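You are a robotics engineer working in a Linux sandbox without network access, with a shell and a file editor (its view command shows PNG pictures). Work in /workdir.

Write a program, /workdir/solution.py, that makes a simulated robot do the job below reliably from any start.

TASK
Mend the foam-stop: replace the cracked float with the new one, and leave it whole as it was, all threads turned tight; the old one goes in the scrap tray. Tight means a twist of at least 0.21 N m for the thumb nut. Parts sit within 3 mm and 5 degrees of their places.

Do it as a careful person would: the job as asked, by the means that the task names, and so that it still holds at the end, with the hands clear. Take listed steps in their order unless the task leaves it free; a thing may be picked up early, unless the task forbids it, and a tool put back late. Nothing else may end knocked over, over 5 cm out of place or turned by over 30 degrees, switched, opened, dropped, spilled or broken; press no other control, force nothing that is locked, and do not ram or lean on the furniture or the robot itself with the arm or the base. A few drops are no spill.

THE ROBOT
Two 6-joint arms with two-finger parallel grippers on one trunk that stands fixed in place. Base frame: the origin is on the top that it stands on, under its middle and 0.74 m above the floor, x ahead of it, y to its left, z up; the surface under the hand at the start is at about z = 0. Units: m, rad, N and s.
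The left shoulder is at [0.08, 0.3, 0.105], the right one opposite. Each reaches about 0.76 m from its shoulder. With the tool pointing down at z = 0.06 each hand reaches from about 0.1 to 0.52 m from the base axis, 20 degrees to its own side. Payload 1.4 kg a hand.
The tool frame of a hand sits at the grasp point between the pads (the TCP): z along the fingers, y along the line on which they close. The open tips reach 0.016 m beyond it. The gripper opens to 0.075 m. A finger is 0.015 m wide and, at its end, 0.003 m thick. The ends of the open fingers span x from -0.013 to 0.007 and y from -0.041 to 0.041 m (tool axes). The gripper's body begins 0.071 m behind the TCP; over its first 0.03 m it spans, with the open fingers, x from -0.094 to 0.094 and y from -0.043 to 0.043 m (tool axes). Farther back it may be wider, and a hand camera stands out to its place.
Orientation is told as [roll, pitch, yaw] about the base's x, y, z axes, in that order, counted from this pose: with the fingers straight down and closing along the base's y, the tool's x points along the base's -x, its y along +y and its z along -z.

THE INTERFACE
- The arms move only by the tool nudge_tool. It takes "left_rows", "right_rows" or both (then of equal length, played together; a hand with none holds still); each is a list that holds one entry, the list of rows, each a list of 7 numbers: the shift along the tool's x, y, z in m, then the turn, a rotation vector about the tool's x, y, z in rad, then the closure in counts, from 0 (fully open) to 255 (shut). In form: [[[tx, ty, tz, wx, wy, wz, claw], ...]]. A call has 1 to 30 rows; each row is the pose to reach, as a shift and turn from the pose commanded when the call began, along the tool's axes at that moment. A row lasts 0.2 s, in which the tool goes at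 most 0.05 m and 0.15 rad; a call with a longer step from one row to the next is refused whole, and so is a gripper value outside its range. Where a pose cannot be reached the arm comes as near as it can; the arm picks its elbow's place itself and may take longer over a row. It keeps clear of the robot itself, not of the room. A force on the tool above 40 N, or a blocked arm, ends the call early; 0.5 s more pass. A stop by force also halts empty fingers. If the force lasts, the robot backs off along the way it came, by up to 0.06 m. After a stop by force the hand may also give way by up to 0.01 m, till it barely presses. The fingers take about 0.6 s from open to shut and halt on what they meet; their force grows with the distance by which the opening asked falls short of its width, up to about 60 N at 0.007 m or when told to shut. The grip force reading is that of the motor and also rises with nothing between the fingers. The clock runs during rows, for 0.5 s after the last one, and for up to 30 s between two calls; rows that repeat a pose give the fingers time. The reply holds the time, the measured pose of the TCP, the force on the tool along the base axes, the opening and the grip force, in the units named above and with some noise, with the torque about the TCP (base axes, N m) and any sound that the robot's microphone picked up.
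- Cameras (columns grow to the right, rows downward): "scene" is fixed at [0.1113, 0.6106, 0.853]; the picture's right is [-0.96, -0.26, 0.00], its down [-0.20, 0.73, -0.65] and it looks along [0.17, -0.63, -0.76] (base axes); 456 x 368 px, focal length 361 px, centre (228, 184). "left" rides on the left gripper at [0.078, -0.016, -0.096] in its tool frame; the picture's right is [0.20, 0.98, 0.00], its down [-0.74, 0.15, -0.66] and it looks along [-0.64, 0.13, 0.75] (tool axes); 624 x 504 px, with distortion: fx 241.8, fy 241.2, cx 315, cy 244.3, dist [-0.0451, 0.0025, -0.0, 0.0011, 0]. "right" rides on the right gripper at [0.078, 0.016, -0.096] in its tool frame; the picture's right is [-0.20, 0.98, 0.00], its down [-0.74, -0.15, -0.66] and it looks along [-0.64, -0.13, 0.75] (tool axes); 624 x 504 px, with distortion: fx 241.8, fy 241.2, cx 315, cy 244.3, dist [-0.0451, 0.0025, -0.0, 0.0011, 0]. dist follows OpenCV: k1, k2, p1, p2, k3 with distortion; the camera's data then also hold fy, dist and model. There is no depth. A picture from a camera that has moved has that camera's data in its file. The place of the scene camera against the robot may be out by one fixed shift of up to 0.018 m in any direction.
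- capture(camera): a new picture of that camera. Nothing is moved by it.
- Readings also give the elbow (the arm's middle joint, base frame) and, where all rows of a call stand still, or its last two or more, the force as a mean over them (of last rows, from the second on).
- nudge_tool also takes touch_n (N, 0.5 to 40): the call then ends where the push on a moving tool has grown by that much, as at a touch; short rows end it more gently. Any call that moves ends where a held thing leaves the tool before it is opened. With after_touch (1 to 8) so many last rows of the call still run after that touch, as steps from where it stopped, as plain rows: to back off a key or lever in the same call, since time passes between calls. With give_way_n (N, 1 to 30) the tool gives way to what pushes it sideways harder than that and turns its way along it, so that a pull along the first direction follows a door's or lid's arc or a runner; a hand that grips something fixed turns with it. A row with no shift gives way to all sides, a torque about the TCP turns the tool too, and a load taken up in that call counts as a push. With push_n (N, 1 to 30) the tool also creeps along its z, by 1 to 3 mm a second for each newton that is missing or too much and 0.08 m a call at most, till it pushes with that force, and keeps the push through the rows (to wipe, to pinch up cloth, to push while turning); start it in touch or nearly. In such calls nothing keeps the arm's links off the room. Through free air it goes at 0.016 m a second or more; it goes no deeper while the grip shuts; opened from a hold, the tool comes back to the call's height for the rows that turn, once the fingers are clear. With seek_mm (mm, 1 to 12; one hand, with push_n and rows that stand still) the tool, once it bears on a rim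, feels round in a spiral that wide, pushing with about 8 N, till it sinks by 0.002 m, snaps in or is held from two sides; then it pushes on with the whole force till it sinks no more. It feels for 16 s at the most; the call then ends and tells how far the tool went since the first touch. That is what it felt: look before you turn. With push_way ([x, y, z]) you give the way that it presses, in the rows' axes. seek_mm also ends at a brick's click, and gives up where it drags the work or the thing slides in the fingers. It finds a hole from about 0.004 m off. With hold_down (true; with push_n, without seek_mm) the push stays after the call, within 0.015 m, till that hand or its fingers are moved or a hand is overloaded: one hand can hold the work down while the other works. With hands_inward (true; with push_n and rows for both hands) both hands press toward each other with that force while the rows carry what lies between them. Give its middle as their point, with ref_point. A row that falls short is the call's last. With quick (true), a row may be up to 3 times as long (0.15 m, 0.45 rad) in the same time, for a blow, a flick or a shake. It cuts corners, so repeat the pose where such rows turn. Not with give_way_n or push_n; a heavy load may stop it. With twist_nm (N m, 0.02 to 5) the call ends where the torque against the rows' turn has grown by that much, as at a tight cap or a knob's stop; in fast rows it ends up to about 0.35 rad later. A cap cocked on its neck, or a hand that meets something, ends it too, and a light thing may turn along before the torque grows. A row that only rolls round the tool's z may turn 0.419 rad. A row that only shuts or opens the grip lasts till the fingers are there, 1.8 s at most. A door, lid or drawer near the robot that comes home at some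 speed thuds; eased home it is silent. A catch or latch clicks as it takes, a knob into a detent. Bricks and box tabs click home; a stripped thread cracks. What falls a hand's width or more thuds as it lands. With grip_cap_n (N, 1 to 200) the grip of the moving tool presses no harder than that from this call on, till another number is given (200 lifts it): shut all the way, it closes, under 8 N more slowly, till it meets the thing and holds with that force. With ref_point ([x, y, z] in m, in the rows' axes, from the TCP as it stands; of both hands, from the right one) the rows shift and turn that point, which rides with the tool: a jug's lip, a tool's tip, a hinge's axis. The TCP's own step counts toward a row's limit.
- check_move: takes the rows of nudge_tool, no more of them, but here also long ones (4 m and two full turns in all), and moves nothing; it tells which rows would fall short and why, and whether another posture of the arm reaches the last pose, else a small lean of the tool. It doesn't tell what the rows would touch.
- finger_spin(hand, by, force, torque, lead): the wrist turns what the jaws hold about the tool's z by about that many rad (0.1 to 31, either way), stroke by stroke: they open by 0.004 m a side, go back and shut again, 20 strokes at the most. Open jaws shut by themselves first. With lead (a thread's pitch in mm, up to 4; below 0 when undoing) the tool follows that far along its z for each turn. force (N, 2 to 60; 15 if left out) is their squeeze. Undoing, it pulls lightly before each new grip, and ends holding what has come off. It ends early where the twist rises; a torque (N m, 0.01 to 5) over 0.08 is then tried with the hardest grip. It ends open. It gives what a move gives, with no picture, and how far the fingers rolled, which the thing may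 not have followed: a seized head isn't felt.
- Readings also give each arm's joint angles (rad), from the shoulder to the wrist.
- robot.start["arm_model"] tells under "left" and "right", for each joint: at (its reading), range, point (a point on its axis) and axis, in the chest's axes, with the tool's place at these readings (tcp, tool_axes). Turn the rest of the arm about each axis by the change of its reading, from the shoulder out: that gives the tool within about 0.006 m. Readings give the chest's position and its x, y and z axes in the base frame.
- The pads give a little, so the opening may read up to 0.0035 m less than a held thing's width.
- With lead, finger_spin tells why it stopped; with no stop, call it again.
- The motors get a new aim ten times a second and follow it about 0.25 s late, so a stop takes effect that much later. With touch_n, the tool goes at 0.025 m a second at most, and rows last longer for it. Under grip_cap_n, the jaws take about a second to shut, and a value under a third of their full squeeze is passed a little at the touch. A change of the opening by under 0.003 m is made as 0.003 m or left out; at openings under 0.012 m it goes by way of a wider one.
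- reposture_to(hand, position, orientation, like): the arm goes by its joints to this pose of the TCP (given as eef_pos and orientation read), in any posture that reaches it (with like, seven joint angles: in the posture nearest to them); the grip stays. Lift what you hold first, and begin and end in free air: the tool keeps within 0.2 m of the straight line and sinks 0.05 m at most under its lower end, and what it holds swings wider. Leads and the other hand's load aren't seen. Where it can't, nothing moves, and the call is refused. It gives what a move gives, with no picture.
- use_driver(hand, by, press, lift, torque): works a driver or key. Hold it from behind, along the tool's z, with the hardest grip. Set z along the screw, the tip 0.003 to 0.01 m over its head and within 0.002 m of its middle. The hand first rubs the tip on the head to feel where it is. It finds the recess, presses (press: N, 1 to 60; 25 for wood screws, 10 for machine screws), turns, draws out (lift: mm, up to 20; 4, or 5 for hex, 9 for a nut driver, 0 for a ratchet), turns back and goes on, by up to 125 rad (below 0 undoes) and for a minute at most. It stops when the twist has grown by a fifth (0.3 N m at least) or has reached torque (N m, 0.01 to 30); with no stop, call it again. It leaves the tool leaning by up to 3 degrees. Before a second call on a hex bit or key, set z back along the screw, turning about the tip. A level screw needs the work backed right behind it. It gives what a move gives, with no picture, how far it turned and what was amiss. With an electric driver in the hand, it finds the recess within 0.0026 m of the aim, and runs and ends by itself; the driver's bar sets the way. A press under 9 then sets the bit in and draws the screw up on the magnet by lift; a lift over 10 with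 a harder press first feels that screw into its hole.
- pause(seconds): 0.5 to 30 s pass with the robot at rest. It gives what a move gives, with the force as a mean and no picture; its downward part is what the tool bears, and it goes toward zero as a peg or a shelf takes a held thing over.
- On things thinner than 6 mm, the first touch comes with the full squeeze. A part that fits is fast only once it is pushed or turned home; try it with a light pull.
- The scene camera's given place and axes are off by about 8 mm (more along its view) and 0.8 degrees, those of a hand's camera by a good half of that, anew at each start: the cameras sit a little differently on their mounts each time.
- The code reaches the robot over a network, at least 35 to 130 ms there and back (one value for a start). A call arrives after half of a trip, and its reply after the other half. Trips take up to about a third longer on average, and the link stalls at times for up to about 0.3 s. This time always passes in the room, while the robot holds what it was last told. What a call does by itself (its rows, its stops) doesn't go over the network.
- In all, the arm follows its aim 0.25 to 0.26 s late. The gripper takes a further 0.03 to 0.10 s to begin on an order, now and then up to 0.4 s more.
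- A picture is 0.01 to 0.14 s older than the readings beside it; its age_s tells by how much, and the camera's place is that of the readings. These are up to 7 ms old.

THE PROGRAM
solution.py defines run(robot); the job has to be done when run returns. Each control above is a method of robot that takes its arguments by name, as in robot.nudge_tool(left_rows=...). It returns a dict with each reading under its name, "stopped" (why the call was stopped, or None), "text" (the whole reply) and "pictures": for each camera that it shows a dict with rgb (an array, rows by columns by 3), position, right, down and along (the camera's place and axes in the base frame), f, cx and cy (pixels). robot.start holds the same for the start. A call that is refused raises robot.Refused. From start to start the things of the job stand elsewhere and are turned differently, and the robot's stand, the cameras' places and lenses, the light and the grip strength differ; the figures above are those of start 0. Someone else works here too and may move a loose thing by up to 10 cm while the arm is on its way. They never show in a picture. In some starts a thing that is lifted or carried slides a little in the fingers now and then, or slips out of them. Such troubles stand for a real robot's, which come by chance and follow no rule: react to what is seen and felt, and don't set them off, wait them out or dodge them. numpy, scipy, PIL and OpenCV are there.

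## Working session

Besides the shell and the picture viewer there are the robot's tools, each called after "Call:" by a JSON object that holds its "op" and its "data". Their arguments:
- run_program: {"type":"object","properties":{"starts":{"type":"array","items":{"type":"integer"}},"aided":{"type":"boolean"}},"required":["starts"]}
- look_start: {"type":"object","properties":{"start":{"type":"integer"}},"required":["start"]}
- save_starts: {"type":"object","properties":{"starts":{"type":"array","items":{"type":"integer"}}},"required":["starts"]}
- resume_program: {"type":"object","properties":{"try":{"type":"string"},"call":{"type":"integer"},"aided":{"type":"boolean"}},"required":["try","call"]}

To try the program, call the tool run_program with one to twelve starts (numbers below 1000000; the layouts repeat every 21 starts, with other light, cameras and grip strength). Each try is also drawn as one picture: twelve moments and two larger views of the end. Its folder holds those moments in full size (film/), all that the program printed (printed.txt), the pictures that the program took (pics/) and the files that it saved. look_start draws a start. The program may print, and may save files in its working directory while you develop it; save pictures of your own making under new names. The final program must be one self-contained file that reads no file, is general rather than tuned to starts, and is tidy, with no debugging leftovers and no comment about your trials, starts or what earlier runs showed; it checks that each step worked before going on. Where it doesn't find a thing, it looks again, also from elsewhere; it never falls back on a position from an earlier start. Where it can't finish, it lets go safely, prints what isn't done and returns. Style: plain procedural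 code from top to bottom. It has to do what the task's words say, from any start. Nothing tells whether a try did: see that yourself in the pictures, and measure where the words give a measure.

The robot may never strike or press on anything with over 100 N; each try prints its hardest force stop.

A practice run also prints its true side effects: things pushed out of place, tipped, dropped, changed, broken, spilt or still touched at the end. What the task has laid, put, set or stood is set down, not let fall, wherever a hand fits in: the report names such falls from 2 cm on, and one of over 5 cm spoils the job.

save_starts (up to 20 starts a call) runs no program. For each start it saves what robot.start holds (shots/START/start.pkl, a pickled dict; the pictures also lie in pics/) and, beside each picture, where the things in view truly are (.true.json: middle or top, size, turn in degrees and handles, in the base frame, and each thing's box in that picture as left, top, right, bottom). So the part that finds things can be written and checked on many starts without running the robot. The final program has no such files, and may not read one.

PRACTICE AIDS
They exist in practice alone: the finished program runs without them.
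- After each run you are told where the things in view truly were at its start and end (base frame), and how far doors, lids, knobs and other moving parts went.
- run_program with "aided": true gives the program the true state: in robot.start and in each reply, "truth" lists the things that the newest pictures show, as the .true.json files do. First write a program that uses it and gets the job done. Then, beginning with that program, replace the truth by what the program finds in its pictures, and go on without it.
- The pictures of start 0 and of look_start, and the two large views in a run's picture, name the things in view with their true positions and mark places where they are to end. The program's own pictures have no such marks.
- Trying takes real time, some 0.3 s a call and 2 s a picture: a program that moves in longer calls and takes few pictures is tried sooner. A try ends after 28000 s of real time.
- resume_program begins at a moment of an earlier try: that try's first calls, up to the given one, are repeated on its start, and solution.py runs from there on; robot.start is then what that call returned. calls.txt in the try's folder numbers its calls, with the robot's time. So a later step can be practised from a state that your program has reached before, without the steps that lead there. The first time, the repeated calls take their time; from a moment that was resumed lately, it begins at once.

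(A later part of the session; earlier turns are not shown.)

```bash
cd /workdir/dev; cat p3_arm.py
```

```text
from p2_vis import *
# ---- cut


# Calibrating and moving the arms

# Shapes of the foam-stop, with the origin on its axis at the table top.
PLATE = box([-50, 50], [-70, 70], [3.2, 3.3])
BARBS = box([-6, 6], [-62, 62], [16, 30])
BODY = lathe((31, 3.3), (31, 40.5), (29, 42))
TUBE = lathe((26.5, 42), (26.5, 132))
LID = lathe((28, 132), (28, 146), (25.8, 148))
KNOB = lathe((16, 156), (16, 168))
WHOLE = [(PLATE, "steel"), (BARBS, None), (BODY, "blue"), (TUBE, None), (LID, "blue"), (KNOB, None)]

# What is unknown of an arm: joint zeros, camera shift and turn, sag of three joints, place of its foot.
ARM_DOUBT = np.r_[np.array([0.55, 0.55, 0.65, 2, 2, 2]) * DEG, [0.0035] * 3, [0.4 * DEG] * 3,
                  np.array([0.06, 0.1, 0.2]) * DEG, [0.0025] * 3]
USUAL_SAG = np.array([0.05, 0.08, 0.15]) * DEG
PLAY = np.array([0.13, 0.04, 0.04, 0.04, 0.04, 0.04]) * DEG
SLOT = {"right": slice(3, 21), "left": slice(21, 39)}


class GiveUp(Exception):
    pass


def new_job(robot):
    """All that the program knows. fix holds the errors of the foam-stop's place and of both arms."""
    doubt = np.r_[0.03, 0.03, 0.1, ARM_DOUBT, ARM_DOUBT]
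    job = SimpleNamespace(robot=robot, reply=robot.start, model=robot.start["arm_model"],
                          chest=np.array(robot.start["chest position"]), lever={}, claw={"left": 0, "right": 0},
                          fix=0 * doubt, doubt=doubt, cov=np.diag(doubt ** 2), sightings=[], views=[],
                          unit=np.eye(4), held={"left": None, "right": None}, parts=new_parts(), busy="right",
                          tray=None, gripped=0.0, fell=None, unseen=None, undone=0.0, failed=[],
                          votes=np.zeros(CELLS.shape[:2]), walls=np.zeros((0, 4)))
    for hand in SLOT:
        T, points, axes = chain(job.model[hand], job.chest, joints(job, hand))
        job.lever[hand] = np.cross(axes, T[:3, 3] - points).T
    return job


def joints(job, hand):
    return np.array(job.reply[hand + "_joint angles"])[JOINTS]


def posture(job, hand, q):
    """Joint points, joint axes, the rough load on each joint and the joints' levers in the first posture."""
    T, points, axes = chain(job.model[hand], job.chest, q)
    weights = [(1, (points[1] + points[2]) / 2, 14), (2, (points[2] + points[3]) / 2, 10), (3, points[4], 4),
               (4, points[5], 3), (5, 0.7 * points[5] + 0.3 * T[:3, 3], 7)]
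    load = [sum(np.cross(c - points[j], -w * UP) @ axes[j] for k, c, w in weights if k >= j) for j in (1, 2, 3)]
    return points, axes, np.array(load), job.lever[hand]


def bend(stance, turns):
    T = np.eye(4)
    for p, a, turn in zip(stance[0], stance[1], turns):
        R = rot(a * turn)
        T = T @ frame(p - R @ p, R)
    return T


def correction(stance, fix):
    """Takes a pose as read to the true one."""
    turns = fix[:6].copy()
    turns[1:4] += (USUAL_SAG + fix[12:15]) * stance[2]
    return frame(fix[15:18] - stance[3] @ fix[:6]) @ bend(stance, turns)


def tool(job, hand):
    return correction(posture(job, hand, joints(job, hand)), job.fix[SLOT[hand]]) @ read_pose(job.reply, hand)


def mount(shot, fix):
    return frame(fix[6:9]) @ shot["mount"] @ frame(R=rot(fix[9:12]))


def unit_pose(job, fix=None):
    fix = job.fix if fix is None else fix
    return frame([fix[0], fix[1], 0]) @ job.unit @ frame(R=rot([0, 0, fix[2]]))


def camera(job, shot, fix=None):
    own = (job.fix if fix is None else fix)[SLOT[shot["hand"]]]
    return correction(shot["stance"], own) @ shot["read"] @ mount(shot, own)


def predict(job, shot, what, fix):
    """Where the foam-stop or the hand's own tool should lie in the camera's frame."""
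    if what == "tool":
        return inv(mount(shot, fix[SLOT[shot["hand"]]]))
    return inv(camera(job, shot, fix)) @ unit_pose(job, fix)


def slope(job, shot, what):
    T, J = predict(job, shot, what, job.fix), np.zeros((6, len(job.fix)))
    own = np.arange(len(job.fix))[SLOT[shot["hand"]]]
    for k in own[6:12] if what == "tool" else np.r_[0, 1, 2, own]:
        fix = job.fix.copy()
        fix[k] += 1e-5
        J[:, k] = gap(T, predict(job, shot, what, fix)) / 1e-5
    return T, J


def play_cov(job, shot, what):
    """Scatter from picture to picture that no calibration removes."""
    cov = np.diag([1.5e-4] * 3 + [0.001] * 3) ** 2
    if what == "tool":
        return cov
    U = unit_pose(job)
    J = np.array([gap(U, bend(shot["stance"], d) @ U) for d in np.eye(6) * 1e-4]).T / 1e-4
    return cov + J @ np.diag(PLAY ** 2) @ J.T


def calibrate(job):
    """Fits both arms' errors and the foam-stop's place to all sightings so far."""
    for _ in range(2):
        H = np.diag(job.doubt ** -2.0)
        b = -job.fix / job.doubt ** 2
        for shot, what, seen, weight in job.sightings:
            T, J = slope(job, shot, what)
            miss = gap(T, seen)
            weight = weight / (1 + miss @ weight @ miss / 40) if shot.get("known") else weight
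            H += J.T @ weight @ J
            b += J.T @ weight @ miss
        job.fix = job.fix + np.linalg.solve(H, b)
    for sighting in job.sightings:
        sighting[0]["known"] = True
    job.cov = np.linalg.inv(H)


def finger_shapes(opening):
    o = opening * 500
    tips = [np.r_[box([-8.5, 5.4], [s * (o + 0.7), s * (o + 2.9)], [15.9]),
                  box([-13.5, 6.5], [s * (o - 0.6), s * (o + 7.7)], [-8])] for s in (1, -1)]
    roots = [np.r_[box([-13.5, 6.5], [s * (o - 0.6), s * (o + 7.7)], [-8]),
                   box([-24, 18], [s * (o - 1), s * (o + 32)], [-70])] for s in (1, -1)]
    return tips, roots + [box([-30, 25], [-60, 60], [-110, -70])]


def look(job, hand):
    pic = job.robot.capture(camera=hand)["pictures"][hand]
    read = read_pose(job.reply, hand)
    view = make_view(pic)
    view["shot"] = {"hand": hand, "read": read, "mount": inv(read) @ camera_pose(pic),
                    "stance": posture(job, hand, joints(job, hand))}
    view["opening"] = job.reply[hand + "_opening"]
    job.views = job.views[-9:] + [view]
    return refresh(job, view)


def refresh(job, view):
    """Puts the present calibration into a view: the camera's true pose and the pixels that the hand hides."""
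    view["camera"] = camera(job, view["shot"])
    view["tool"] = predict(job, view["shot"], "tool", job.fix)
    view["hidden"] = np.zeros(view["rgb"].shape[:2], np.uint8)
    for X in sum(finger_shapes(view["opening"]), []):
        paint(view["pic"], view["tool"], X, view["hidden"], 2)
    return view


def sight(job, view, what, shapes, least=80, start=None):
    """Fits the foam-stop or the fingertips in a view and, where the fit is good, calibrates with it."""
    shot = view["shot"]
    T, J = slope(job, shot, what)
    noise = play_cov(job, shot, what)
    cov = J @ job.cov @ J.T + noise
    pixels = 2 * view["pic"]["f"] * np.sqrt(np.trace(cov[:3, :3])) / np.linalg.norm(T[:3, 3])
    seek = 0 if pixels < 6 or start is not None else 2 * int(min(pixels, 12 if what == "tool" else 40) / 2)
    fit = fit_pose(view, shapes, T, 2 * cov, seek, start)
    dbg(view, fit, what)
    if fit["count"] < least or fit["share"] < 0.55:
        return None
    own = np.linalg.inv(fit["info"] + np.eye(6) * 100)
    job.sightings.append((shot, what, fit["T"] @ step(own @ fit["pull"]), np.linalg.inv(3 * own + noise)))
    calibrate(job)
    refresh(job, view)
    return fit


def sight_fingers(job, view):
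    tips, hidden = finger_shapes(view["opening"])[0], np.zeros_like(view["hidden"])
    for X in tips:
        paint(view["pic"], view["tool"], np.r_[X[4:], X[4:] + [0, 0, 0.002], X[4:] * [1, 1, 5]], hidden, 3)
    fit = sight(job, dict(view, hidden=hidden), "tool", [(X, "dark") for X in tips], least=30)
    refresh(job, view)
    return fit


def solve_joints(job, hand, T, q=None):
    """Joint angles that come nearest to a pose as read, and how far they stay from it."""
    model = job.model[hand]
    low, high = np.array(model["range"])[JOINTS].T
    q = joints(job, hand) if q is None else q
    for _ in range(30):
        now, points, axes = chain(model, job.chest, q)
        miss = np.r_[T[:3, 3] - now[:3, 3], 0.2 * rotvec(T[:3, :3] @ now[:3, :3].T)]
        if np.linalg.norm(miss) < 2e-5:
            break
        J = np.r_[np.cross(axes, now[:3, 3] - points).T, 0.2 * axes.T]
        d = J.T @ np.linalg.solve(J @ J.T + 1e-5 * np.eye(6), miss)
        q = np.clip(q + d * min(1, 0.4 / np.abs(d).max()), low + 0.004, high - 0.004)
    return q, np.linalg.norm(miss)


def as_read(job, hand, T, q=None):
    """The reading at which the tool truly has pose T, its joint angles and its shortfall."""
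    read = T
    for _ in range(3):
        q, short = solve_joints(job, hand, read, q)
        read = inv(correction(posture(job, hand, q), job.fix[SLOT[hand]])) @ T
    return read, q, short


def reachable(job, hand, T):
    return as_read(job, hand, T)[2] < 3e-4


def send(job, hand, rows, **options):
    job.reply = job.robot.nudge_tool(**{hand + "_rows": [rows]}, **options)
    job.claw[hand] = rows[-1][6]
    return job.reply["stopped"]


def swung(job, hand, angle):
    """A turn about the upright through the arm's foot."""
    foot, R = foot_of(job, hand), rot([0, 0, angle])
    return frame(foot - R @ foot, R)


def path(job, hand, start, goal, pace):
    """Poses from one pose to another, at most pace apart, that swing round the arm's foot."""
    swing = heading_to(job, hand, goal[:3, 3]) - heading_to(job, hand, start[:3, 3])
    d = gap(start, swung(job, hand, -swing) @ goal)
    length = max(np.linalg.norm(gap(start, goal)[:3]), abs(swing) * reach_of(job, hand, start[:3, 3]))
    n = int(np.ceil(max(1, length / pace, (np.linalg.norm(d[3:]) + abs(swing)) / 0.12)))
    return [swung(job, hand, swing * k / n) @ start @ step(d * k / n) for k in range(1, n + 1)]


def rows_to(job, hand, poses, claw=None):
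    read, q, rows = read_pose(job.reply, hand), None, []
    for T in poses:
        T, q, _ = as_read(job, hand, T, q)
        rows.append([*map(float, gap(read, T)), job.claw[hand] if claw is None else claw])
    return rows


def move(job, hand, goal, pace=0.03, claw=None, **options):
    """Goes to a true pose; pace is the length of a row. Returns why it stopped."""
    for _ in range(6):
        poses = path(job, hand, tool(job, hand), goal, pace)
        stopped = send(job, hand, rows_to(job, hand, poses[:28], claw), **options)
        if stopped or len(poses) <= 28:
            break
    return stopped


def settle(job, hand, goal, tolerance=0.0007, tries=4, **options):
    """Goes to a pose and trims what the joints' friction leaves over."""
    for _ in range(tries):
        stopped = move(job, hand, goal, **options)
        d = gap(tool(job, hand), goal)
        if stopped or (np.linalg.norm(d[:3]) < tolerance and np.linalg.norm(d[3:]) < tolerance * 12):
            return stopped
    return None


def set_claw(job, hand, claw, **options):
    send(job, hand, [[0, 0, 0, 0, 0, 0, claw]], **options)
    return job.reply[hand + "_opening"]


def open_to(job, hand, opening):
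    """Opens the fingers and waits till they are there."""
    for _ in range(4):
        if set_claw(job, hand, claw_for(opening)) > min(opening, 0.075) - 0.004:
            return
    raise GiveUp("the %s hand doesn't open" % hand)


def claw_for(opening):
    return int(np.clip(round(255 * (1 - opening / 0.075)), 0, 255))


def foot_of(job, hand):
    return (np.array(job.model[hand]["point"][0]) + job.chest) * [1, 1, 0]


def reach_of(job, hand, p):
    return np.linalg.norm((np.asarray(p) - foot_of(job, hand))[..., :2], axis=-1)


def heading_to(job, hand, p):
    foot = foot_of(job, hand)
    return np.arctan2(p[1] - foot[1], p[0] - foot[0])


def facing(job, hand, p, tilt, back=0.0, roll=0.0):
    """Tool pose that leans away from the arm's foot and stays back from p toward that foot."""
    h = heading_to(job, hand, p)
    return aim(np.asarray(p) + rot([0, 0, h]) @ [-back, 0, 0], h, tilt, roll)
```

```bash
cd /workdir/dev; cat p4_parts.py
```

```text
from p3_arm import *
# ---- cut


# Finding the parts

ROD_TOP = 0.162
COVER_TOP = 0.148
FARTHEST = 0.66
TRAY = np.concatenate([lathe((7, 0), (9, 30), n=16) + [x, y, 0] for x in (-0.056, 0.056) for y in (-0.041, 0.041)])
TRAY_RIM = np.r_[box(range(-60, 61, 10), [-49, 49], [30]), box([-64, 64], range(-45, 46, 10), [30])]
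CELLS = np.dstack(np.meshgrid(np.arange(0.2, 0.7, 0.01), np.arange(-0.65, 0.3, 0.01), 0.0, indexing="ij"))

# The top faces that are plain, unlike the undersides: from and to which radius, and how much their light may vary.
PLAIN_TOPS = {"thumb nut": (6, 13, 0.28), "cover": (14, 23, 0.09)}


def new_parts():
    """The loose parts, each with its origin under its middle; sizes in mm. tips are the angles from upright at
    which it can rest, seat is its height on the foam-stop, grips the heights on it at which the pads take it
    (the first when it is upright), tilt the usual lean of the hand, width the opening that holds it and
    aside the heading of the right arm at which it is put down."""
    def part(name, colour, profiles, marks, tips, seat, grips, tilt, width, aside):
        solids, (radius, height) = [lathe(*profile) for profile in profiles], np.max(sum(profiles, []), 0) / 1000
        shapes = [(X, colour) for X in solids if colour] + [(lathe((r, z), n=96), kind) for r, z, kind in marks]
        return SimpleNamespace(name=name, colour=colour, solid=np.concatenate(solids), shapes=shapes, radius=radius,
                               height=height, tips=np.array(tips) * DEG, seat=seat / 1000, grips=np.array(grips) / 1000,
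                               tilt=tilt * DEG, width=width / 1000, aside=aside * DEG, pose=None,
                               mounted=name != "new float")
    barrel = [[(12.5, 0), (16.5, 5), (16.5, 35), (12.5, 40)]]
    bores = [(4.5, 0, "bore"), (4.5, 40, "bore")]
    return [part("thumb nut", "dark", [[(8.9, 0), (8.9, 6)], [(8.9, 6), (15.7, 8), (15.7, 19), (15, 20)]],
                 [(3.2, 0, "bore"), (3.2, 20, "bore")], [0, 180, 90, 52], 154, (15.5, 13, 11, 9), 9, 31, -58),
            part("cover", "blue", [[(21, 0), (28, 7), (28, 21), (25.8, 23)]], [(3.5, 0, "bore"), (3.5, 23, "bore")],
                 [0, 180, 90], 125, (16.5, 13, 10, 8), 15, 55.2, -32),
            part("chamber", None, [[(26.5, 0), (26.5, 90)]], [(26.7, 12, "white"), (26.7, 78, "white")],
                 [0, 90], 42, (75, 60), 25, 51.8, -5),
            part("old float", "ochre", barrel, bores, [0, 90], 50, (29, 25), 45, 32.2, -5),
            part("new float", "red", barrel, bores, [0, 90], 50, (31, 25), 30, 32, -5)]


def resting(part, p, heading=0.0, tip=0.0):
    """Pose of a part that rests on the surface with its middle over p, tipped toward the heading."""
    R = rot([0, 0, heading]) @ rot([0, tip, 0])
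    return frame(p - R[:, 2] * [1, 1, 0] * part.height / 2 - (part.solid @ R[2]).min() * UP, R)


def lie_of(part, P):
    """The place, heading and tip of the resting pose that is nearest to pose P."""
    tip = part.tips[np.argmin(np.abs(part.tips - np.arccos(np.clip(P[2, 2], -1, 1))))]
    return place(P, UP * part.height / 2) * [1, 1, 0], np.arctan2(P[1, 2], P[0, 2]), tip


def spot_of(part):
    return lie_of(part, part.pose)[0]


def is_level(tip):
    """Whether a part that is tipped so rests on one of its ends."""
    return abs(np.sin(tip)) < 0.1


def lies(part, turns):
    """Headings and tips in which a part may rest, with so many headings to a half turn."""
    half = np.arange(turns) * np.pi / turns
    whole = half if len(part.tips) == 2 else np.r_[half, half + np.pi]
    return [(heading, tip) for tip in part.tips for heading in ([0.0] if is_level(tip) else whole)]


def unit_shapes(job):
    """The foam-stop as it now stands."""
    nut, cover, chamber = job.parts[:3]
    return WHOLE[:3 + chamber.mounted + cover.mounted + nut.mounted]


def unit_guesses(job, view):
    """Poses of the foam-stop, in the camera's frame, that put its lid and its body on two blue patches."""
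    patches = [(unit(to_rays(view["pic"], middle(hull))[0]), area) for hull, area in blobs(view, "blue", 150)[:10]]
    axes = view["camera"][:3, :3].T
    for (lid, lid_area), (body, body_area) in permutations(patches, 2):
        across, guesses = unit(np.cross(lid, body)), []
        if abs(across @ axes[:, 2]) > 0.2:
            continue
        for lean in np.arange(-6, 7, 2) * DEG:
            up = rot(across * lean) @ unit(axes[:, 2] - across * (across @ axes[:, 2]))
            far = np.linalg.lstsq(np.c_[lid, -body], 0.117 * up, rcond=None)[0]
            x = unit(np.cross(axes[:, 1], up))
            T = frame(far[0] * lid - 0.14 * up, np.c_[x, np.cross(up, x), up])
            W = view["camera"] @ T
            if far.min() > 0.05 and abs(W[2, 3]) < 0.04 and reach_of(job, "right", W[:3, 3]) < 0.45:
                if 0.5 < lid_area / (seen_area(view, W, LID) + 1) < 2 and body_area > 0.3 * seen_area(view, W, BODY):
                    guesses.append(T)
        if guesses:
            yield max(guesses, key=lambda T: best_shift(view, T, WHOLE[2:], 8)[1])


def guess_unit(job, view):
    """The foam-stop's pose in the picture of a hand that isn't calibrated yet, or None."""
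    plate, fits = [WHOLE[0]] + [(X, None) for X, _ in WHOLE[1:]], []
    for T in unit_guesses(job, view):
        T = fit_pose(view, WHOLE[2:], T, [0.02, 0.02, 0.02, 0.05, 0.05, 0.01], 8)["T"]
        turned = [T @ frame(R=rot([0, 0, a])) for a in np.arange(-90, 90, 6) * DEG]
        for T in sorted(turned, key=lambda T: -best_shift(view, T, plate, 6)[1])[:3]:
            fits.append(fit_pose(view, WHOLE, T, [0.02, 0.02, 0.02, 0.05, 0.05, 0.08], 6))
    fits = [f for f in fits if f["share"] > 0.6 and f["count"] >= 100]
    dbg(view, max(fits, key=lambda f: f["count"]) if fits else {}, "guess unit")
    return max(fits, key=lambda f: f["count"])["T"] if fits else None


def see_unit(job, view):
    """The foam-stop's pose as this very picture shows it, or else as it is known."""
    held = job.held[view["shot"]["hand"]]
    if held:
        paint(view["pic"], view["tool"] @ held[1], held[0].solid, view["hidden"], 4)
    fit = sight(job, view, "unit", unit_shapes(job), least=60)
    refresh(job, view)
    return view["camera"] @ fit["T"] if fit else unit_pose(job)


def see_held(job, hand, view):
    """Fits the held part in the hand's picture and notes how it lies in the fingers; it may have slid or turned."""
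    part, _, taken = job.held[hand]
    P, fits = view["tool"] @ taken, []
    for slid, turn in product((0, 0.006, 0.012, 0.018, 0.024), (0.015, 0.08)):
        fit = fit_pose(view, part.shapes, P @ frame(-slid * UP), [0.003, 0.0005, 0.004, 0.01, turn, 1e-4], 16)
        fits.append((fit, 0.1 * (turn > 0.05) + 0.04 * (slid > 0) + min(0.1, 4000 * gap(P, fit["T"])[0] ** 2)))
    most = max(fit["count"] for fit, _ in fits) + 1
    fit = max(fits, key=lambda f: (f[0]["share"] + f[0]["count"] / most) / 2 - f[1])[0]
    dbg(view, fit, "held " + part.name)
    log("     in hand", gap(P, fit["T"]) * [1e3, 1e3, 1e3, 57.3, 57.3, 57.3], round(fit["share"], 2), fit["count"])
    if fit["share"] > 0.45 and fit["count"] >= 25:
        job.held[hand] = (part, inv(view["tool"]) @ fit["T"], taken)


def off_plate(job, P):
    """How far places on the table are from the foam-stop's plate."""
    return np.linalg.norm(np.maximum(np.abs(place(inv(unit_pose(job)), P)) - PLATE.max(0), 0)[..., :2], axis=-1)


def table_view(job, view):
    """The view with the foam-stop and whatever the hand holds marked as hidden, and its plate as table."""
    hidden, held = refresh(job, view)["hidden"].copy(), job.held[view["shot"]["hand"]]
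    U = inv(view["camera"]) @ unit_pose(job)
    for X, _ in WHOLE[1:]:
        paint(view["pic"], U, X, hidden, 3)
    if held:
        paint(view["pic"], view["tool"] @ held[1], held[0].solid, hidden, 8)
    wood = paint(view["pic"], U, PLATE, view["maps"]["wood"].copy(), 2)
    return dict(view, hidden=hidden, maps=dict(view["maps"], wood=wood))


def map_walls(job, view):
    """Notes where most pictures show the table covered by something large and pale, such as the leaflet,
    and takes that for a wall which leans away from the robot."""
    uv = pixels_of(view, CELLS)
    seen = in_sight(table_view(job, view), uv) & (off_plate(job, CELLS) > 0.01)
    brown = sample(view["maps"]["brown"], uv)
    if seen.any():
        job.votes = job.votes + seen * np.where(brown < 0.7 * np.percentile(brown[seen], 90), 1.0, -2.0)
    wall = cv2.morphologyEx(np.uint8(job.votes > 0), cv2.MORPH_CLOSE, np.ones((5, 5), np.uint8))
    wall = cv2.morphologyEx(wall, cv2.MORPH_OPEN, np.ones((7, 7), np.uint8)) > 0
    tops = np.minimum(0.0275 * np.cumsum(wall, 0), 0.27)
    job.walls = np.dstack([CELLS[..., :2], np.full(wall.shape, 0.01), tops])[:, ::2][wall[:, ::2]]


def bareness(job, view, p, radius):
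    """The share of the table round p that shows nothing but its own colour, as far as it is in sight."""
    view, grid = table_view(job, view), np.linspace(-1, 1, 21)
    uv = pixels_of(view, p + radius * np.array([[x, y, 0] for x in grid for y in grid if x * x + y * y <= 1]))
    log("     bare", p * 1000, in_sight(view, uv).mean(), mean_of(view, "wood", uv), mean_of(view, "red", uv), mean_of(view, "ochre", uv))
    return 1.0 if in_sight(view, uv).mean() < 0.2 else mean_of(view, "wood", uv) - mean_of(view, "red", uv)


def mean_of(view, colour, uv):
    uv = uv[in_sight(view, uv)]
    return sample(view["maps"][colour], uv[None]).mean() if len(uv) else 0.0


def within(uv):
    """Pixels that lie inside an outline."""
    return np.concatenate([uv + k * (uv.mean(0) - uv) for k in (0.2, 0.4, 0.6)])


def bore_score(view, T, part):
    """Above 0 where the picture has a dark spot at the bore that faces the camera, below 0 where it has none."""
    for X, kind in part.shapes:
        if kind == "bore" and facing_eye(T, X) > 0.3:
            inner, outer = (mean_of(view, "light", to_pixels(view["pic"], place(T, X * [k, k, 1]))) for k in (0.4, 1.7))
            return np.clip(outer - inner, -0.1, 0.4) - 0.12 if inner else 0.0
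    return 0.0


def unevenness(view, T, part):
    """Above 0 where the picture shows a step on what should be the part's plain top."""
    inner, outer, most = PLAIN_TOPS[part.name]
    rings = lathe(*[(r, part.height * 1000) for r in np.linspace(inner, outer, 10)], n=24)
    uv = to_pixels(view["pic"], place(T, rings)).reshape(10, 24, 2)
    spans = np.ptp(sample(view["maps"]["light"], uv), axis=0)[in_sight(view, uv).all(0)]
    most *= max(1.0, np.linalg.norm(T[:3, 3]) / 0.2)
    return np.clip(np.median(spans) / most - 1, 0, 1.5) if len(spans) else 0.0


def far_from(view, p):
    return np.linalg.norm(view["camera"][:3, 3] - p)


def fit_resting(view, part, P, seek):
    """Fits a part that rests near pose P. Returns how well it fits (0: not at all) and its pose."""
    tip = lie_of(part, P)[2]
    doubt = [0.008, 0.008, 0.001] + ([0.01, 0.01, 1e-4] if is_level(tip) else [0.03, 0.03, 0.25])
    for reach in (seek, 0):
        axes = np.kron(np.eye(2), P[:3, :3].T)
        fit = fit_pose(view, part.shapes, inv(view["camera"]) @ P, axes @ np.diag(doubt) ** 2 @ axes.T, reach)
        F = view["camera"] @ fit["T"]
        P = resting(part, *lie_of(part, F))
        if fit["share"] < 0.25 or is_level(tip):
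            break
    off = place(F, UP * part.height / 2) - place(P, UP * part.height / 2)
    FITS.append((fit, tip, off))
    _, uv, n = outline(view["pic"], fit["T"], part.solid)
    if fit["count"] < 22 or abs(off[2]) > 0.007 or in_picture(view, uv).mean() < 0.8:
        return 0.0, None
    inside = within(uv)
    scores = np.array([np.sqrt(len(line)) * (line.mean() - 0.4) for line in fit["lines"]])
    if part.colour:
        scores = np.sqrt(fit["count"] / fit["share"]) * (fit["share"] - 0.4) + 6 * bore_score(view, fit["T"], part)
        scores -= 4 * unevenness(view, fit["T"], part) if tip == 0 and part.name in PLAIN_TOPS else 0
        right = fit["share"] > 0.52 and mean_of(view, part.colour, inside) > (0.72 if part.colour == "dark" else 0.15)
    elif is_level(tip) and np.linalg.norm(fit["T"][:3, 3]) < 0.4:
        right, scores = mean_of(view, "dark", inside) < 0.55 and scores.max() > 2, np.maximum(scores, 0)
    else:
        right = mean_of(view, "dark", inside) < 0.55 and scores.min() > 0.3 and scores.sum() > 2.5
    if not right or mean_of(view, "wood", uv + 5 * n) < 0.4:
        return 0.0, None
    return scores.sum() - 0.3 * (len(part.tips) > 2 and not is_level(tip)), P


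def blob_guesses(job, view, part):
    """Resting poses that put the part on a patch of its colour."""
    done = []
    for hull, area in sum((blobs(view, part.colour, 70, level) for level in (0.55, 0.3, 0.8)), []):
        p = at_height(view, middle(hull), part.height / 2)[0] * [1, 1, 0]
        if reach_of(job, view["shot"]["hand"], p) > FARTHEST or any(np.linalg.norm(p - o) < 0.005 for o in done):
            continue
        if not 0.45 < area / (seen_area(view, resting(part, p), part.solid) + 1) < 1.6:
            continue
        done.append(p)
        scored = []
        for heading, tip in lies(part, 6):
            z = place(resting(part, p, heading, tip), part.solid)[:, 2].mean()
            P = resting(part, at_height(view, middle(hull), z)[0] * [1, 1, 0], heading, tip)
            scored.append((best_shift(view, inv(view["camera"]) @ P, part.shapes[:-2], 4)[1], tip, P))
        for tip in part.tips:
            yield from [s[2] for s in sorted(scored, key=lambda s: -s[0]) if s[1] == tip][:3]


def ring_guesses(job, view, part):
    """Resting poses in which the chamber's white rings lie on thin bright lines."""
    white, foot = view["maps"]["white"], foot_of(job, view["shot"]["hand"])
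    lines = np.clip(cv2.morphologyEx(white, cv2.MORPH_TOPHAT, np.ones((7, 7), np.uint8)) - 0.15, 0, 0.4)
    lines = cv2.GaussianBlur(cv2.dilate(lines * (view["hidden"] == 0), np.ones((3, 3), np.uint8)), (0, 0), 1.5)
    grid = np.arange(-FARTHEST, FARTHEST, 0.004)
    spots = foot + np.dstack(np.meshgrid(grid, grid, 0.0)).reshape(-1, 3)
    uv = pixels_of(view, spots + 0.03 * UP)
    busy = sample(cv2.blur(lines, (41, 41)), uv.reshape(len(grid), -1, 2)).ravel()
    spots = spots[in_sight(view, uv) & (reach_of(job, view["shot"]["hand"], spots) < FARTHEST) & (busy > 0.002)][:30000]
    rings, found = lathe(*[(26.7, z) for z in (12, 78, 4, 22, 68, 86)], n=14), []
    for heading, tip in lies(part, 14) if len(spots) else []:
        uv = pixels_of(view, spots[:, None] + place(resting(part, np.zeros(3), heading, tip), rings))
        seen = (sample(lines, uv) * in_sight(view, uv)).reshape(len(spots), 6, -1).mean(2)
        score = seen[:, :2].mean(1) + (seen[:, :2].min(1) if tip else seen[:, 1]) - 2 * seen[:, 2:].mean(1)
        for _ in range(3 if tip else 6):
            found.append((score.max(), tip, resting(part, spots[np.argmax(score)], heading, tip)))
            score[np.linalg.norm(spots - spots[np.argmax(score)], axis=1) < 0.02] = 0
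    found.sort(key=lambda f: -f[0])
    return [P for k, (score, tip, P) in enumerate(found) if score > 0.03 and (k < 10 or not tip)]


def spot_part(job, view, part):
    """The pose in which a picture shows a part resting on the table, or None."""
    view = table_view(job, view)
    if part.colour == "red" and job.tray is not None:
        paint(view["pic"], inv(view["camera"]) @ job.tray, TRAY, view["hidden"], 6)
    elif part.colour == "ochre" and job.tray is not None:
        view["maps"]["ochre"] = np.maximum(view["maps"]["ochre"], tray_contents(job, view))
    FITS.clear()
    guesses = (blob_guesses if part.colour else ring_guesses)(job, view, part)
    fits = [fit_resting(view, part, P, 6 if far_from(view, P[:3, 3]) > 0.22 else 10) for P in guesses]
    if part.pose is not None:
        score, P = fit_resting(view, part, part.pose, 14)
        fits.append((score + 0.5 * (P is not None), P))
    dbg(view, max([f[0] for f in FITS], key=lambda f: f["share"] * np.sqrt(f["count"]), default={}), part.name)
    return max([(1.7 if part.colour == "dark" else 0.5, None)] + fits, key=lambda f: f[0])[1]


def spot_on_cover(job, view, nut):
    """The place on the cover at which a picture shows the thumb nut beside the rod, or None."""
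    top = place(unit_pose(job), COVER_TOP * UP)
    guesses = [inv(view["camera"]) @ resting(nut, top + rot(angle * UP) @ [0.017, 0, 0], *lie)
               for angle in np.arange(0, 360, 30) * DEG for lie in lies(nut, 3)]
    T = max(guesses, key=lambda T: best_shift(view, T, nut.shapes[:-2], 6)[1])
    fit = fit_pose(view, nut.shapes, T, [0.003] * 3 + [0.1] * 3, 6)
    dbg(view, fit, "on cover")
    off = lie_of(nut, view["camera"] @ fit["T"])[0] - top * [1, 1, 0]
    inside = within(outline(view["pic"], fit["T"], nut.solid)[1])
    log("  on cover", off * 1000, mean_of(view, "dark", inside), mean_of(view, "blue", inside))
    there = mean_of(view, "dark", inside) > 0.7 and mean_of(view, "blue", inside) < 0.5
    return top + off if there and np.linalg.norm(off) > 0.007 else None


def tray_contents(job, view):
    """A map that is high where something brownish lies within the tray's red."""
    inner = TRAY[TRAY[:, 2] > 0.01] * [0.93, 0.91, 1]
    mask = paint(view["pic"], inv(view["camera"]) @ job.tray, inner, np.zeros_like(view["hidden"]))
    return mask * (1 - view["maps"]["red"]) * (view["maps"]["tan"] > 0.5) * (view["hidden"] == 0)


def lies_in_tray(job, view, part):
    """Whether a picture shows something of the part's size and colour in the tray."""
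    area = cv2.morphologyEx(np.uint8(tray_contents(job, view) > 0.5), cv2.MORPH_OPEN, np.ones((5, 5), np.uint8)).sum()
    log("  in tray", area, seen_area(view, job.tray, part.solid))
    return area > 0.25 * seen_area(view, job.tray, part.solid)


def spot_tray(job, view):
    """The scrap tray's pose as a picture shows it, or None."""
    view = table_view(job, view)
    for hull, area in blobs(view, "red", 800):
        centre, _, angle = cv2.minAreaRect(at_height(view, hull, 0.02)[:, :2].astype(np.float32))
        p = np.r_[centre, 0]
        if reach_of(job, "left", p) > 0.6 or not 0.4 < area / (seen_area(view, frame(p), TRAY) + 1) < 1.6:
            continue
        fits = [fit_pose(view, [(TRAY, "red")], inv(view["camera"]) @ frame(p, rot([0, 0, (angle + a) * DEG])),
                         [0.02, 0.02, 0.003, 0.02, 0.02, 0.3], 12) for a in (0, 90, 30, 60, 120, 150)]
        fit = max(fits, key=lambda f: f["count"])
        dbg(view, fit, "tray")
        if fit["share"] > 0.5 and fit["count"] >= 40:
            return view["camera"] @ fit["T"]
    return None
```

```bash
cd /workdir/dev; sed -n 1,450p p5_job.py
```

```text
from p4_parts import *
# ---- cut


# Getting about the table

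SLIDE = 0.02
PAD = 0.005
ROOM = 0.026
THREAD_TURNS = 6.0
STROKE = 1.9
LEAST_TWIST = 0.21
WANTED_TWIST = 0.36
OTHER = {"left": "right", "right": "left"}
INNER = {"left": 0.33, "right": 0.23}
BETWEEN_HANDS = np.array([0.3, 0.03, 0.0])

# Views that calibrate an arm on the foam-stop: height, tilt, distance back and roll of the hand.
VIEWS = {"right": [(0.21, 22, 0.05, 0), (0.15, 30, 0.08, 0), (0.14, 8, 0.07, -30), (0.2, 15, 0.03, 40),
                   (0.195, 10, 0, -40), (0.195, 10, 0, 0)],
         "left": [(0.19, 15, 0.15, 0), (0.15, 30, 0.11, 25), (0.15, 30, 0.11, -25)]}

# Places from which a hand looks over the table: heading and reach.
LOOKOUTS = {"right": [(h, 0.18) for h in (95, 60, 20, -20, -60, -100)] + [(h, 0.29) for h in (65, 10, -30, -70)],
            "left": [(h, 0.19) for h in (-95, -60, -20, 20, 60)] + [(h, 0.29) for h in (-45, -5, 35)] + [(-76, 0.42)]}

# Points all over the gripper's body, its camera and the wrist, in the tool's frame.
PALM = np.concatenate([box(np.linspace(x0, x1, 2 + (x1 - x0) // 17), np.linspace(-y, y, 2 + y // 9), [z])
                       for z, x0, x1, y in [(-64, -94, 30, 45), (-70, -25, 20, 70), (-85, 30, 70, 45),
                                            (-110, -94, 102, 45), (-160, -90, 0, 40), (-210, -90, 0, 40)]])


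class Lost(Exception):
    """The part in hand has left the fingers."""


class Blocked(GiveUp):
    """A hand didn't get to where it was sent."""


def lose(job, hand, part, p):
    job.held[hand], job.fell = None, p * [1, 1, 0]
    part.mounted, part.pose = False, resting(part, job.fell)
    raise Lost(part)


def check_held(job, hand):
    if job.held[hand] and abs(job.reply[hand + "_opening"] - job.gripped) > 0.005:
        state(job, hand, "LOST " + job.held[hand][0].name)
        extra(job)
        lose(job, hand, job.held[hand][0], held_pose(job, hand)[:3, 3])


def hand_points(opening):
    o = min(opening, 0.075) * 500
    return np.concatenate([PALM] + [box([x0, x1], [-o - y, -o, o, o + y], [z])
                                    for z, x0, x1, y in [(16, -9, 6, 3), (-8, -14, 7, 8), (-35, -19, 12, 18)]])


def posts(job, skip=None):
    """Upright cylinders round the foam-stop, the tray's rim and the parts on the table: x, y, radius and top."""
    U = unit_pose(job)
    found = [(U[:3, 3], 0.032, 0.05), (U[:3, 3], 0.016, ROD_TOP)]
    found += [(place(U, [0, y, 0]), 0.012, 0.032) for y in (-0.055, -0.04, 0.04, 0.055)]
    found += [] if job.tray is None else [(p, 0.01, 0.03) for p in place(job.tray, TRAY_RIM)]
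    for part in job.parts:
        if part.mounted:
            found.append((U[:3, 3], part.radius, part.seat + part.height))
        elif part.pose is not None and part is not skip:
            top = place(part.pose, part.solid)[:, 2].max()
            found += [(place(part.pose, k * part.height * UP), part.radius, top) for k in (0.2, 0.5, 0.8)]
    return np.array([[p[0], p[1], r, top] for p, r, top in found])


def walls_near(job, p):
    return job.walls[np.linalg.norm(job.walls[:, :2] - p[:2], axis=1) < 0.2]


def clearance(P, things):
    """How far the points stay from the cylinders."""
    aside = np.linalg.norm(P[:, None, :2] - things[:, :2], axis=2) - things[:, 2]
    return np.maximum(aside, P[:, 2:] - things[:, 3]).min(initial=1.0)


def lift_over(P, things):
    """How much higher the points have to be to pass over the cylinders."""
    near = np.linalg.norm(P[:, None, :2] - things[:, :2], axis=2) < things[:, 2] + 0.02
    return (things[:, 3] + 0.012 - P[:, 2:])[near].max(initial=-1.0)


def leaned(job, hand, T):
    """The pose, leaned away from the arm's foot as far as the wrist needs to reach it."""
    across = unit(np.cross(T[:3, 3] - foot_of(job, hand), UP))
    for lean in np.arange(0, 50, 2) * DEG:
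        L = frame(T[:3, 3], rot(across * lean) @ T[:3, :3])
        if reachable(job, hand, frame(0.001 * UP) @ L):
            return L
    return T


def raised(T, z):
    return frame([0, 0, z - T[2, 3]]) @ T


def drawn_in(job, hand, T, by):
    """The pose, shifted toward the arm's foot."""
    return frame(unit(foot_of(job, hand) - T[:3, 3] * [1, 1, 0]) * by) @ T


def polar(job, hand, heading, reach, z=0.0):
    return foot_of(job, hand) + [reach * np.cos(heading), reach * np.sin(heading), z]


def wrap(angle, whole=2 * np.pi):
    return (angle + whole / 2) % whole - whole / 2


def through(job, hand, stops, pace):
    return [T for start, goal in zip(stops, stops[1:]) for T in path(job, hand, start, goal, pace)]


def safe_heights(job, hand, way):
    """For each pose the height at which the hand and its load pass over the things on the table, and by how much
    that is too low for the walls. The right hand carries a part low, but leaves it room to slide in the fingers."""
    held, things, heights, short = job.held[hand], posts(job), [], 0.0
    low = held and hand == "right"
    X = hand_points(held[0].width if held else 0.075)
    for T in way:
        P = np.r_[place(T, X), place(T @ held[1], held[0].solid[::4]) - SLIDE * UP] if held else place(T, X)
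        lift = max((0.02 if low else 0.112) - P[:, 2].min(), lift_over(P, things), -1.0 if low else 0.0)
        wall = lift_over(P[::3], walls_near(job, T[:3, 3]))
        heights.append(T[2, 3] + max(lift, min(wall, 0.2 - T[2, 3])))
        short = max(short, wall - lift)
    heights = np.max([heights, heights[1:] + heights[-1:], heights[:1] + heights[:-1]], 0)
    return np.minimum(np.maximum.accumulate(heights), np.maximum.accumulate(heights[::-1])[::-1]), short


def route(job, hand, goal):
    """Poses that lead over everything on the table to the goal, nearer to the arm's foot where a wall is in the way."""
    here = tool(job, hand)
    inner = [drawn_in(job, hand, T, max(0.0, reach_of(job, hand, T[:3, 3]) - INNER[hand])) for T in (here, goal)]
    ways = [[here] + through(job, hand, stops, 0.02) for stops in ([here, goal], [here, *inner, goal])]
    direct, round_about = (safe_heights(job, hand, way) for way in ways)
    way, heights = (ways[1], round_about[0]) if direct[1] > round_about[1] + 0.02 else (ways[0], direct[0])
    stops = [here]
    for T in [raised(T, z) for T, z in zip(way, heights) if len(ways[0]) > 2]:
        if np.linalg.norm(gap(stops[-1], T) * [1, 1, 1, 0.1, 0.1, 0.1]) > 0.004:
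            stops.append(T)
    return through(job, hand, [here] + [leaned(job, hand, T) for T in through(job, hand, stops + [goal], 0.026)], 0.035)


def arrived(job, hand, goal):
    check_held(job, hand)
    return np.linalg.norm(gap(tool(job, hand), goal)[:3]) < 0.012


def follow(job, hand, plan, claw=None):
    """Goes along the poses that plan() gives and makes sure that the hand got to the last with what it holds.
    Where it has run into something, it backs off the way it came; where the robot itself is in the way, it draws in."""
    for _ in range(3):
        poses = plan()
        for first in range(0, len(poses), 28):
            send(job, hand, rows_to(job, hand, poses[first:first + 28], claw))
            last = poses[:first + 28][-1]
            if not arrived(job, hand, last) or np.linalg.norm(gap(tool(job, hand), last)[3:]) > 0.025:
                break
        if arrived(job, hand, poses[-1]):
            return
        state(job, hand, "SHORT of %s" % (poses[-1][:3, 3] * 1000))
        extra(job)
        if np.linalg.norm(job.reply[hand + "_force"]) > 6 or np.linalg.norm(job.reply[hand + "_moment"]) > 0.2:
            here = np.argmin([np.linalg.norm(T[:3, 3] - tool(job, hand)[:3, 3]) for T in poses])
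            move(job, hand, leaned(job, hand, frame(0.015 * UP) @ poses[max(0, here - 2)]))
            break
        if "would meet" in job.reply["text"] and reach_of(job, hand, tool(job, hand)[:3, 3]) > INNER[hand] + 0.05:
            move(job, hand, drawn_in(job, hand, tool(job, hand), 0.05))
    raise Blocked("the %s hand can't get to where it has to go" % hand)


def go(job, hand, goal, pace=0.03):
    """Goes straight through free air to the goal."""
    follow(job, hand, lambda: path(job, hand, tool(job, hand), leaned(job, hand, goal), pace))


def travel(job, hand, goal, claw=None):
    """Goes over the things on the table to the goal."""
    work_with(job, hand)
    follow(job, hand, lambda: route(job, hand, goal), claw)


def park(job, hand):
    travel(job, hand, facing(job, hand, polar(job, hand, -0.6 if hand == "right" else 0.0, 0.24, 0.2), 18 * DEG))


def work_with(job, hand):
    """Takes the other hand out of the way."""
    if job.busy != hand:
        park(job, job.busy)
        job.busy = hand


def feel(job, hand, goal, near=0.003):
    """Goes up or down gently till the hand is near the goal or is held back; returns the height still to go."""
    for _ in range(5):
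        before = tool(job, hand)[2, 3]
        move(job, hand, goal, pace=0.005, touch_n=6)
        state(job, hand, "feel %.1f" % (goal[2, 3] * 1000))
        check_held(job, hand)
        now = tool(job, hand)[2, 3]
        if abs(goal[2, 3] - now) < near or abs(now - before) < 0.003:
            break
    return abs(goal[2, 3] - now)


def survey(job, hand):
    view = look(job, hand)
    map_walls(job, view)
    return view


def lookout_pose(job, hand, heading, reach):
    return facing(job, hand, polar(job, hand, heading * DEG, reach, 0.21), 16 * DEG)


def lookout(job, hand, heading, reach):
    travel(job, hand, lookout_pose(job, hand, heading, reach))
    return survey(job, hand)


def find_unit(job):
    """Looks round for the foam-stop with the right hand's camera."""
    for heading, reach in [(25, 0.19), (50, 0.19), (0, 0.19), (35, 0.15), (-30, 0.19), (30, 0.25), (-60, 0.19)]:
        go(job, "right", lookout_pose(job, "right", heading, reach))
        view = look(job, "right")
        sight_fingers(job, view)
        T = guess_unit(job, view)
        if T is not None:
            U = view["camera"] @ T
            job.unit = frame([U[0, 3], U[1, 3], 0], rot([0, 0, np.arctan2(U[1, 0], U[0, 0])]))
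            if sight(job, view, "unit", WHOLE, start=T):
                return
    raise GiveUp("the foam-stop wasn't found")


def learn_arm(job, hand):
    """Looks at the foam-stop from several sides to learn where this hand truly is."""
    good, job.busy = 0, hand
    for z, tilt, back, roll in VIEWS[hand] * 2:
        go(job, hand, facing(job, hand, unit_pose(job)[:3, 3] + z * UP, tilt * DEG, back, roll=roll * DEG))
        view = look(job, hand)
        sight_fingers(job, view)
        good += sight(job, view, "unit", WHOLE, least=60) is not None
        if good == len(VIEWS[hand]):
            break
    log(hand, 'unit', unit_pose(job)[:3, 3] * 1000, 'dq', job.fix[SLOT[hand]][:6] / DEG, 'cam', job.fix[SLOT[hand]][6:9] * 1000)
    if good < 3:
        raise GiveUp("the %s hand's camera can't make out the foam-stop" % hand)
    for view in job.views:
        map_walls(job, view)


def lookout_for(job, p):
    """The place from which a hand sees a place on the table best; none sees what is close to its own foot."""
    reach = {hand: reach_of(job, hand, p) for hand in OTHER}
    hand = min(OTHER, key=lambda hand: reach[hand] + 0.15 * (hand != job.busy) + (reach[hand] < 0.13))
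    return hand, np.clip(heading_to(job, hand, p) / DEG, -100, 100), np.clip(reach[hand] - 0.06, 0.17, 0.33)


def search(job, part, near, views=()):
    """Looks for a part on the table, in the given pictures and then from the lookouts that are nearest to a place.
    What is seen from afar has to be seen a second time."""
    def distance(where):
        hand, heading, reach = where
        return np.linalg.norm(polar(job, hand, heading * DEG, reach + 0.06) - near) + 0.15 * (hand != job.busy)
    lookouts = sorted([(hand, *where) for hand in LOOKOUTS for where in LOOKOUTS[hand]], key=distance)
    queue, seen = list(views) + [lookout_for(job, near)] + lookouts, []
    while queue:
        try:
            view = queue.pop(0) if isinstance(queue[0], dict) else lookout(job, *queue.pop(0))
        except Blocked:
            continue
        P = spot_part(job, view, part)
        if P is None or min(reach_of(job, hand, P[:3, 3]) for hand in OTHER) < 0.09:
            continue
        p = lie_of(part, P)[0]
        log("  sighted", part.name, p * 1000, np.array(lie_of(part, P)[1:]) / DEG, "%.2f" % np.linalg.norm(view["camera"][:3, 3] - p))
        tr(job, part)
        if far_from(view, p) < 0.26 or any(np.linalg.norm(p - o) < 0.02 for o in seen):
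            part.pose = P
            return True
        seen.append(p)
        if len(seen) < 6:
            queue.insert(0, lookout_for(job, p))
    return False


def find_part(job, part, near, views=()):
    if not search(job, part, near, views):
        raise GiveUp("the %s wasn't found" % part.name)


def find_tray(job):
    for heading, reach in [(0, 0.24), (-25, 0.26), (25, 0.26), (0, 0.32), (50, 0.26), (0, 0.18), (-45, 0.2)]:
        view = lookout(job, "left", heading, reach)
        job.tray = spot_tray(job, view)
        if job.tray is not None:
            return view
    raise GiveUp("the scrap tray wasn't found")


# Taking parts up and setting them down

def upright(job, hand, p):
    """Pose of an upright part at p, with its x along the hand's heading."""
    return frame(p, rot([0, 0, heading_to(job, hand, p)]))


def grip_pose(P, height, heading, tilt, depth=PAD):
    """Tool pose that has the point at this height on a part between its pads, this far beyond the TCP."""
    return aim(place(P, height * UP), heading, tilt) @ frame(-depth * UP)


def holding(job, hand, P):
    """Tool pose at which the part in the hand has pose P."""
    return P @ inv(job.held[hand][1])


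def carrying(job, hand, p):
    return holding(job, hand, upright(job, hand, p))


def held_pose(job, hand):
    return tool(job, hand) @ job.held[hand][1]


def held_tip(job, hand):
    """The quarter turns from upright that the part in the hand is nearest to, as an angle."""
    P = held_pose(job, hand)
    return np.round(np.arctan2(-P[2, 0], P[2, 2]) / (np.pi / 2)) * np.pi / 2


def take_hold(job, hand, part, P):
    """Notes that the fingers hold the part that has pose P."""
    G = inv(tool(job, hand)) @ P
    G[1, 3] = 0
    job.held[hand], job.gripped = (part, G, G), job.reply[hand + "_opening"]
    part.pose, part.mounted = None, False


def grasp(job, hand, part, P):
    """Shuts the fingers on a part that has pose P; tells whether they hold it."""
    opening = set_claw(job, hand, 255, grip_cap_n=25)
    state(job, hand, "shut on " + part.name)
    if abs(opening - part.width) > 0.004:
        open_to(job, hand, part.width + ROOM)
        return False
    take_hold(job, hand, part, P)
    return True


def release(job, hand):
    part, job.held[hand] = job.held[hand][0], None
    open_to(job, hand, part.width + 0.018)


def can_visit(job, hand, T):
    """Whether the hand can come down to a pose on the table, with a little to spare, without running into its arm."""
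    inward = drawn_in(job, hand, T, 0.008)
    if not (reachable(job, hand, frame(0.012 * UP) @ T) and reachable(job, hand, inward)):
        return False
    above = path(job, hand, tool(job, hand), raised(T, max(0.13, T[2, 3])), 0.1)
    poses = [leaned(job, hand, pose) for pose in above[::-3][::-1] + [frame(0.04 * UP) @ T]] + [inward]
    reply = job.robot.check_move(**{hand + "_rows": [rows_to(job, hand, poses)]})
    log("     check", T[:3, 3] * 1000, T[:3, 2], len(poses), reply["text"][:200])
    return not reply.get(hand + " hand would fall short")


def over_table(T):
    """How far the fingertips and the gripper's body stay above the table."""
    heights = place(T, hand_points(0.05))[:, 2]
    return min(heights[len(PALM):].min(), heights[:len(PALM)].min() - 0.003)


def ways_to_take(job, hand, part, wanted):
    """Cost, heading, tip and tilt for each way to take a part from the table, and the tip that the part is to
    get. wanted tells that this is the hand which is to have it; the right hand has to have it upright."""
    p, heading, tip = lie_of(part, part.pose)
    radial = heading_to(job, hand, p)
    if is_level(tip):
        sides = product(radial + np.arange(-120, 121, 15) * DEG, (tip, -tip) if tip else (tip,))
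    elif len(part.tips) == 2:
        sides = product((heading, heading + np.pi), (tip, -tip))
    else:
        sides = [(heading, tip), (heading + np.pi, -tip)]
    for heading, tip in sides:
        turn = abs(wrap(heading - radial))
        if turn > 125 * DEG:
            continue
        if wanted and hand == "right" and tip == 0:
            yield turn, heading, tip, part.tilt, None
        elif wanted and hand == "right":
            after = np.sign(tip) * np.pi / 2 * (abs(tip) > 2)
            for tilt in np.arange(-52, 61, 4) * DEG:
                if -52 * DEG <= tilt + tip - after <= 60 * DEG:
                    yield 3 + 0.3 * turn + 0.3 * max(abs(tilt), abs(tilt + tip - after)), heading, tip, tilt, after
        after = None if wanted and hand == "left" else tip
        for tilt in np.array([10, 0, 25, -15, 40, -30, 52]) * DEG:
            yield 6 + 0.5 * turn + 2 * abs(tilt - 8 * DEG), heading, tip, tilt, after


def choose_grip(job, hand, part, wanted):
    """The best way to take a part from the table: its pose, the tool's pose and the tip that it is to get.
    Grips that have failed before come last."""
    work_with(job, hand)
    p, things, choices = spot_of(part), posts(job, part), []
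    X = np.r_[hand_points(part.width + ROOM), hand_points(part.width + ROOM / 4)[len(PALM):]]
    for cost, heading, tip, tilt, after in ways_to_take(job, hand, part, wanted):
        P = resting(part, p, heading, tip)
        then = resting(part, p, heading, tip if after is None else after) @ inv(P)
        for depth, height in product(np.arange(PAD, 0.0125, 0.001), part.grips[1:] if tip else part.grips[:1]):
            T = grip_pose(P, height, heading, tilt, depth)
            above = min(over_table(T), over_table(then @ T))
            if above > (0.004 if after not in (None, tip) else 0.002):
                break
        body, room = clearance(place(T, PALM), things), clearance(place(T, X), things)
        if above > 0 and body > 0.003 and room > -0.004:
            cost += 150 * max(0, 0.02 - room) + 1000 * max(0, -room) + 200 * max(0, 0.004 - above) + 30 * depth
            cost += 60 * np.clip(0.01 - clearance(place(T, X[::2]), walls_near(job, p)), 0, 0.1)
            cost += 4 * sum(np.linalg.norm(gap(T, other) * [20, 20, 20, 1, 1, 1]) < 0.5 for other in job.failed)
            choices.append((cost, P, T, after))
    choices = (c for c in sorted(choices, key=lambda c: c[0]) if can_visit(job, hand, c[2]))
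    return next(choices, None)


def take_from_table(job, hand, part, P, T):
    """Takes a part that is thought to have pose P with the tool at T, after a close look; tells whether it worked."""
    before, claw = lie_of(part, part.pose), claw_for(part.width + ROOM)
    travel(job, hand, frame(0.04 * UP) @ T, claw)
    find_part(job, part, before[0], [survey(job, hand)])
    p, heading, tip = lie_of(part, part.pose)
    turn = 0.0 if is_level(tip) else wrap(heading - before[1], np.pi * (1 + (len(part.tips) > 2)))
    if tip != before[2] or abs(turn) > 0.3 or np.linalg.norm(p - before[0]) > 0.015:
        return False
    P, T = (frame(p, rot(turn * UP)) @ frame(-before[0]) @ pose for pose in (P, T))
    if tool(job, hand)[2, 3] > T[2, 3] + 0.06:
        travel(job, hand, frame(0.04 * UP) @ T, claw)
    settle(job, hand, leaned(job, hand, frame(0.025 * UP) @ T), tolerance=0.003, tries=2)
    if feel(job, hand, T) > 0.007:
        return False
    settle(job, hand, T, tolerance=0.0015, tries=2, touch_n=6)
```

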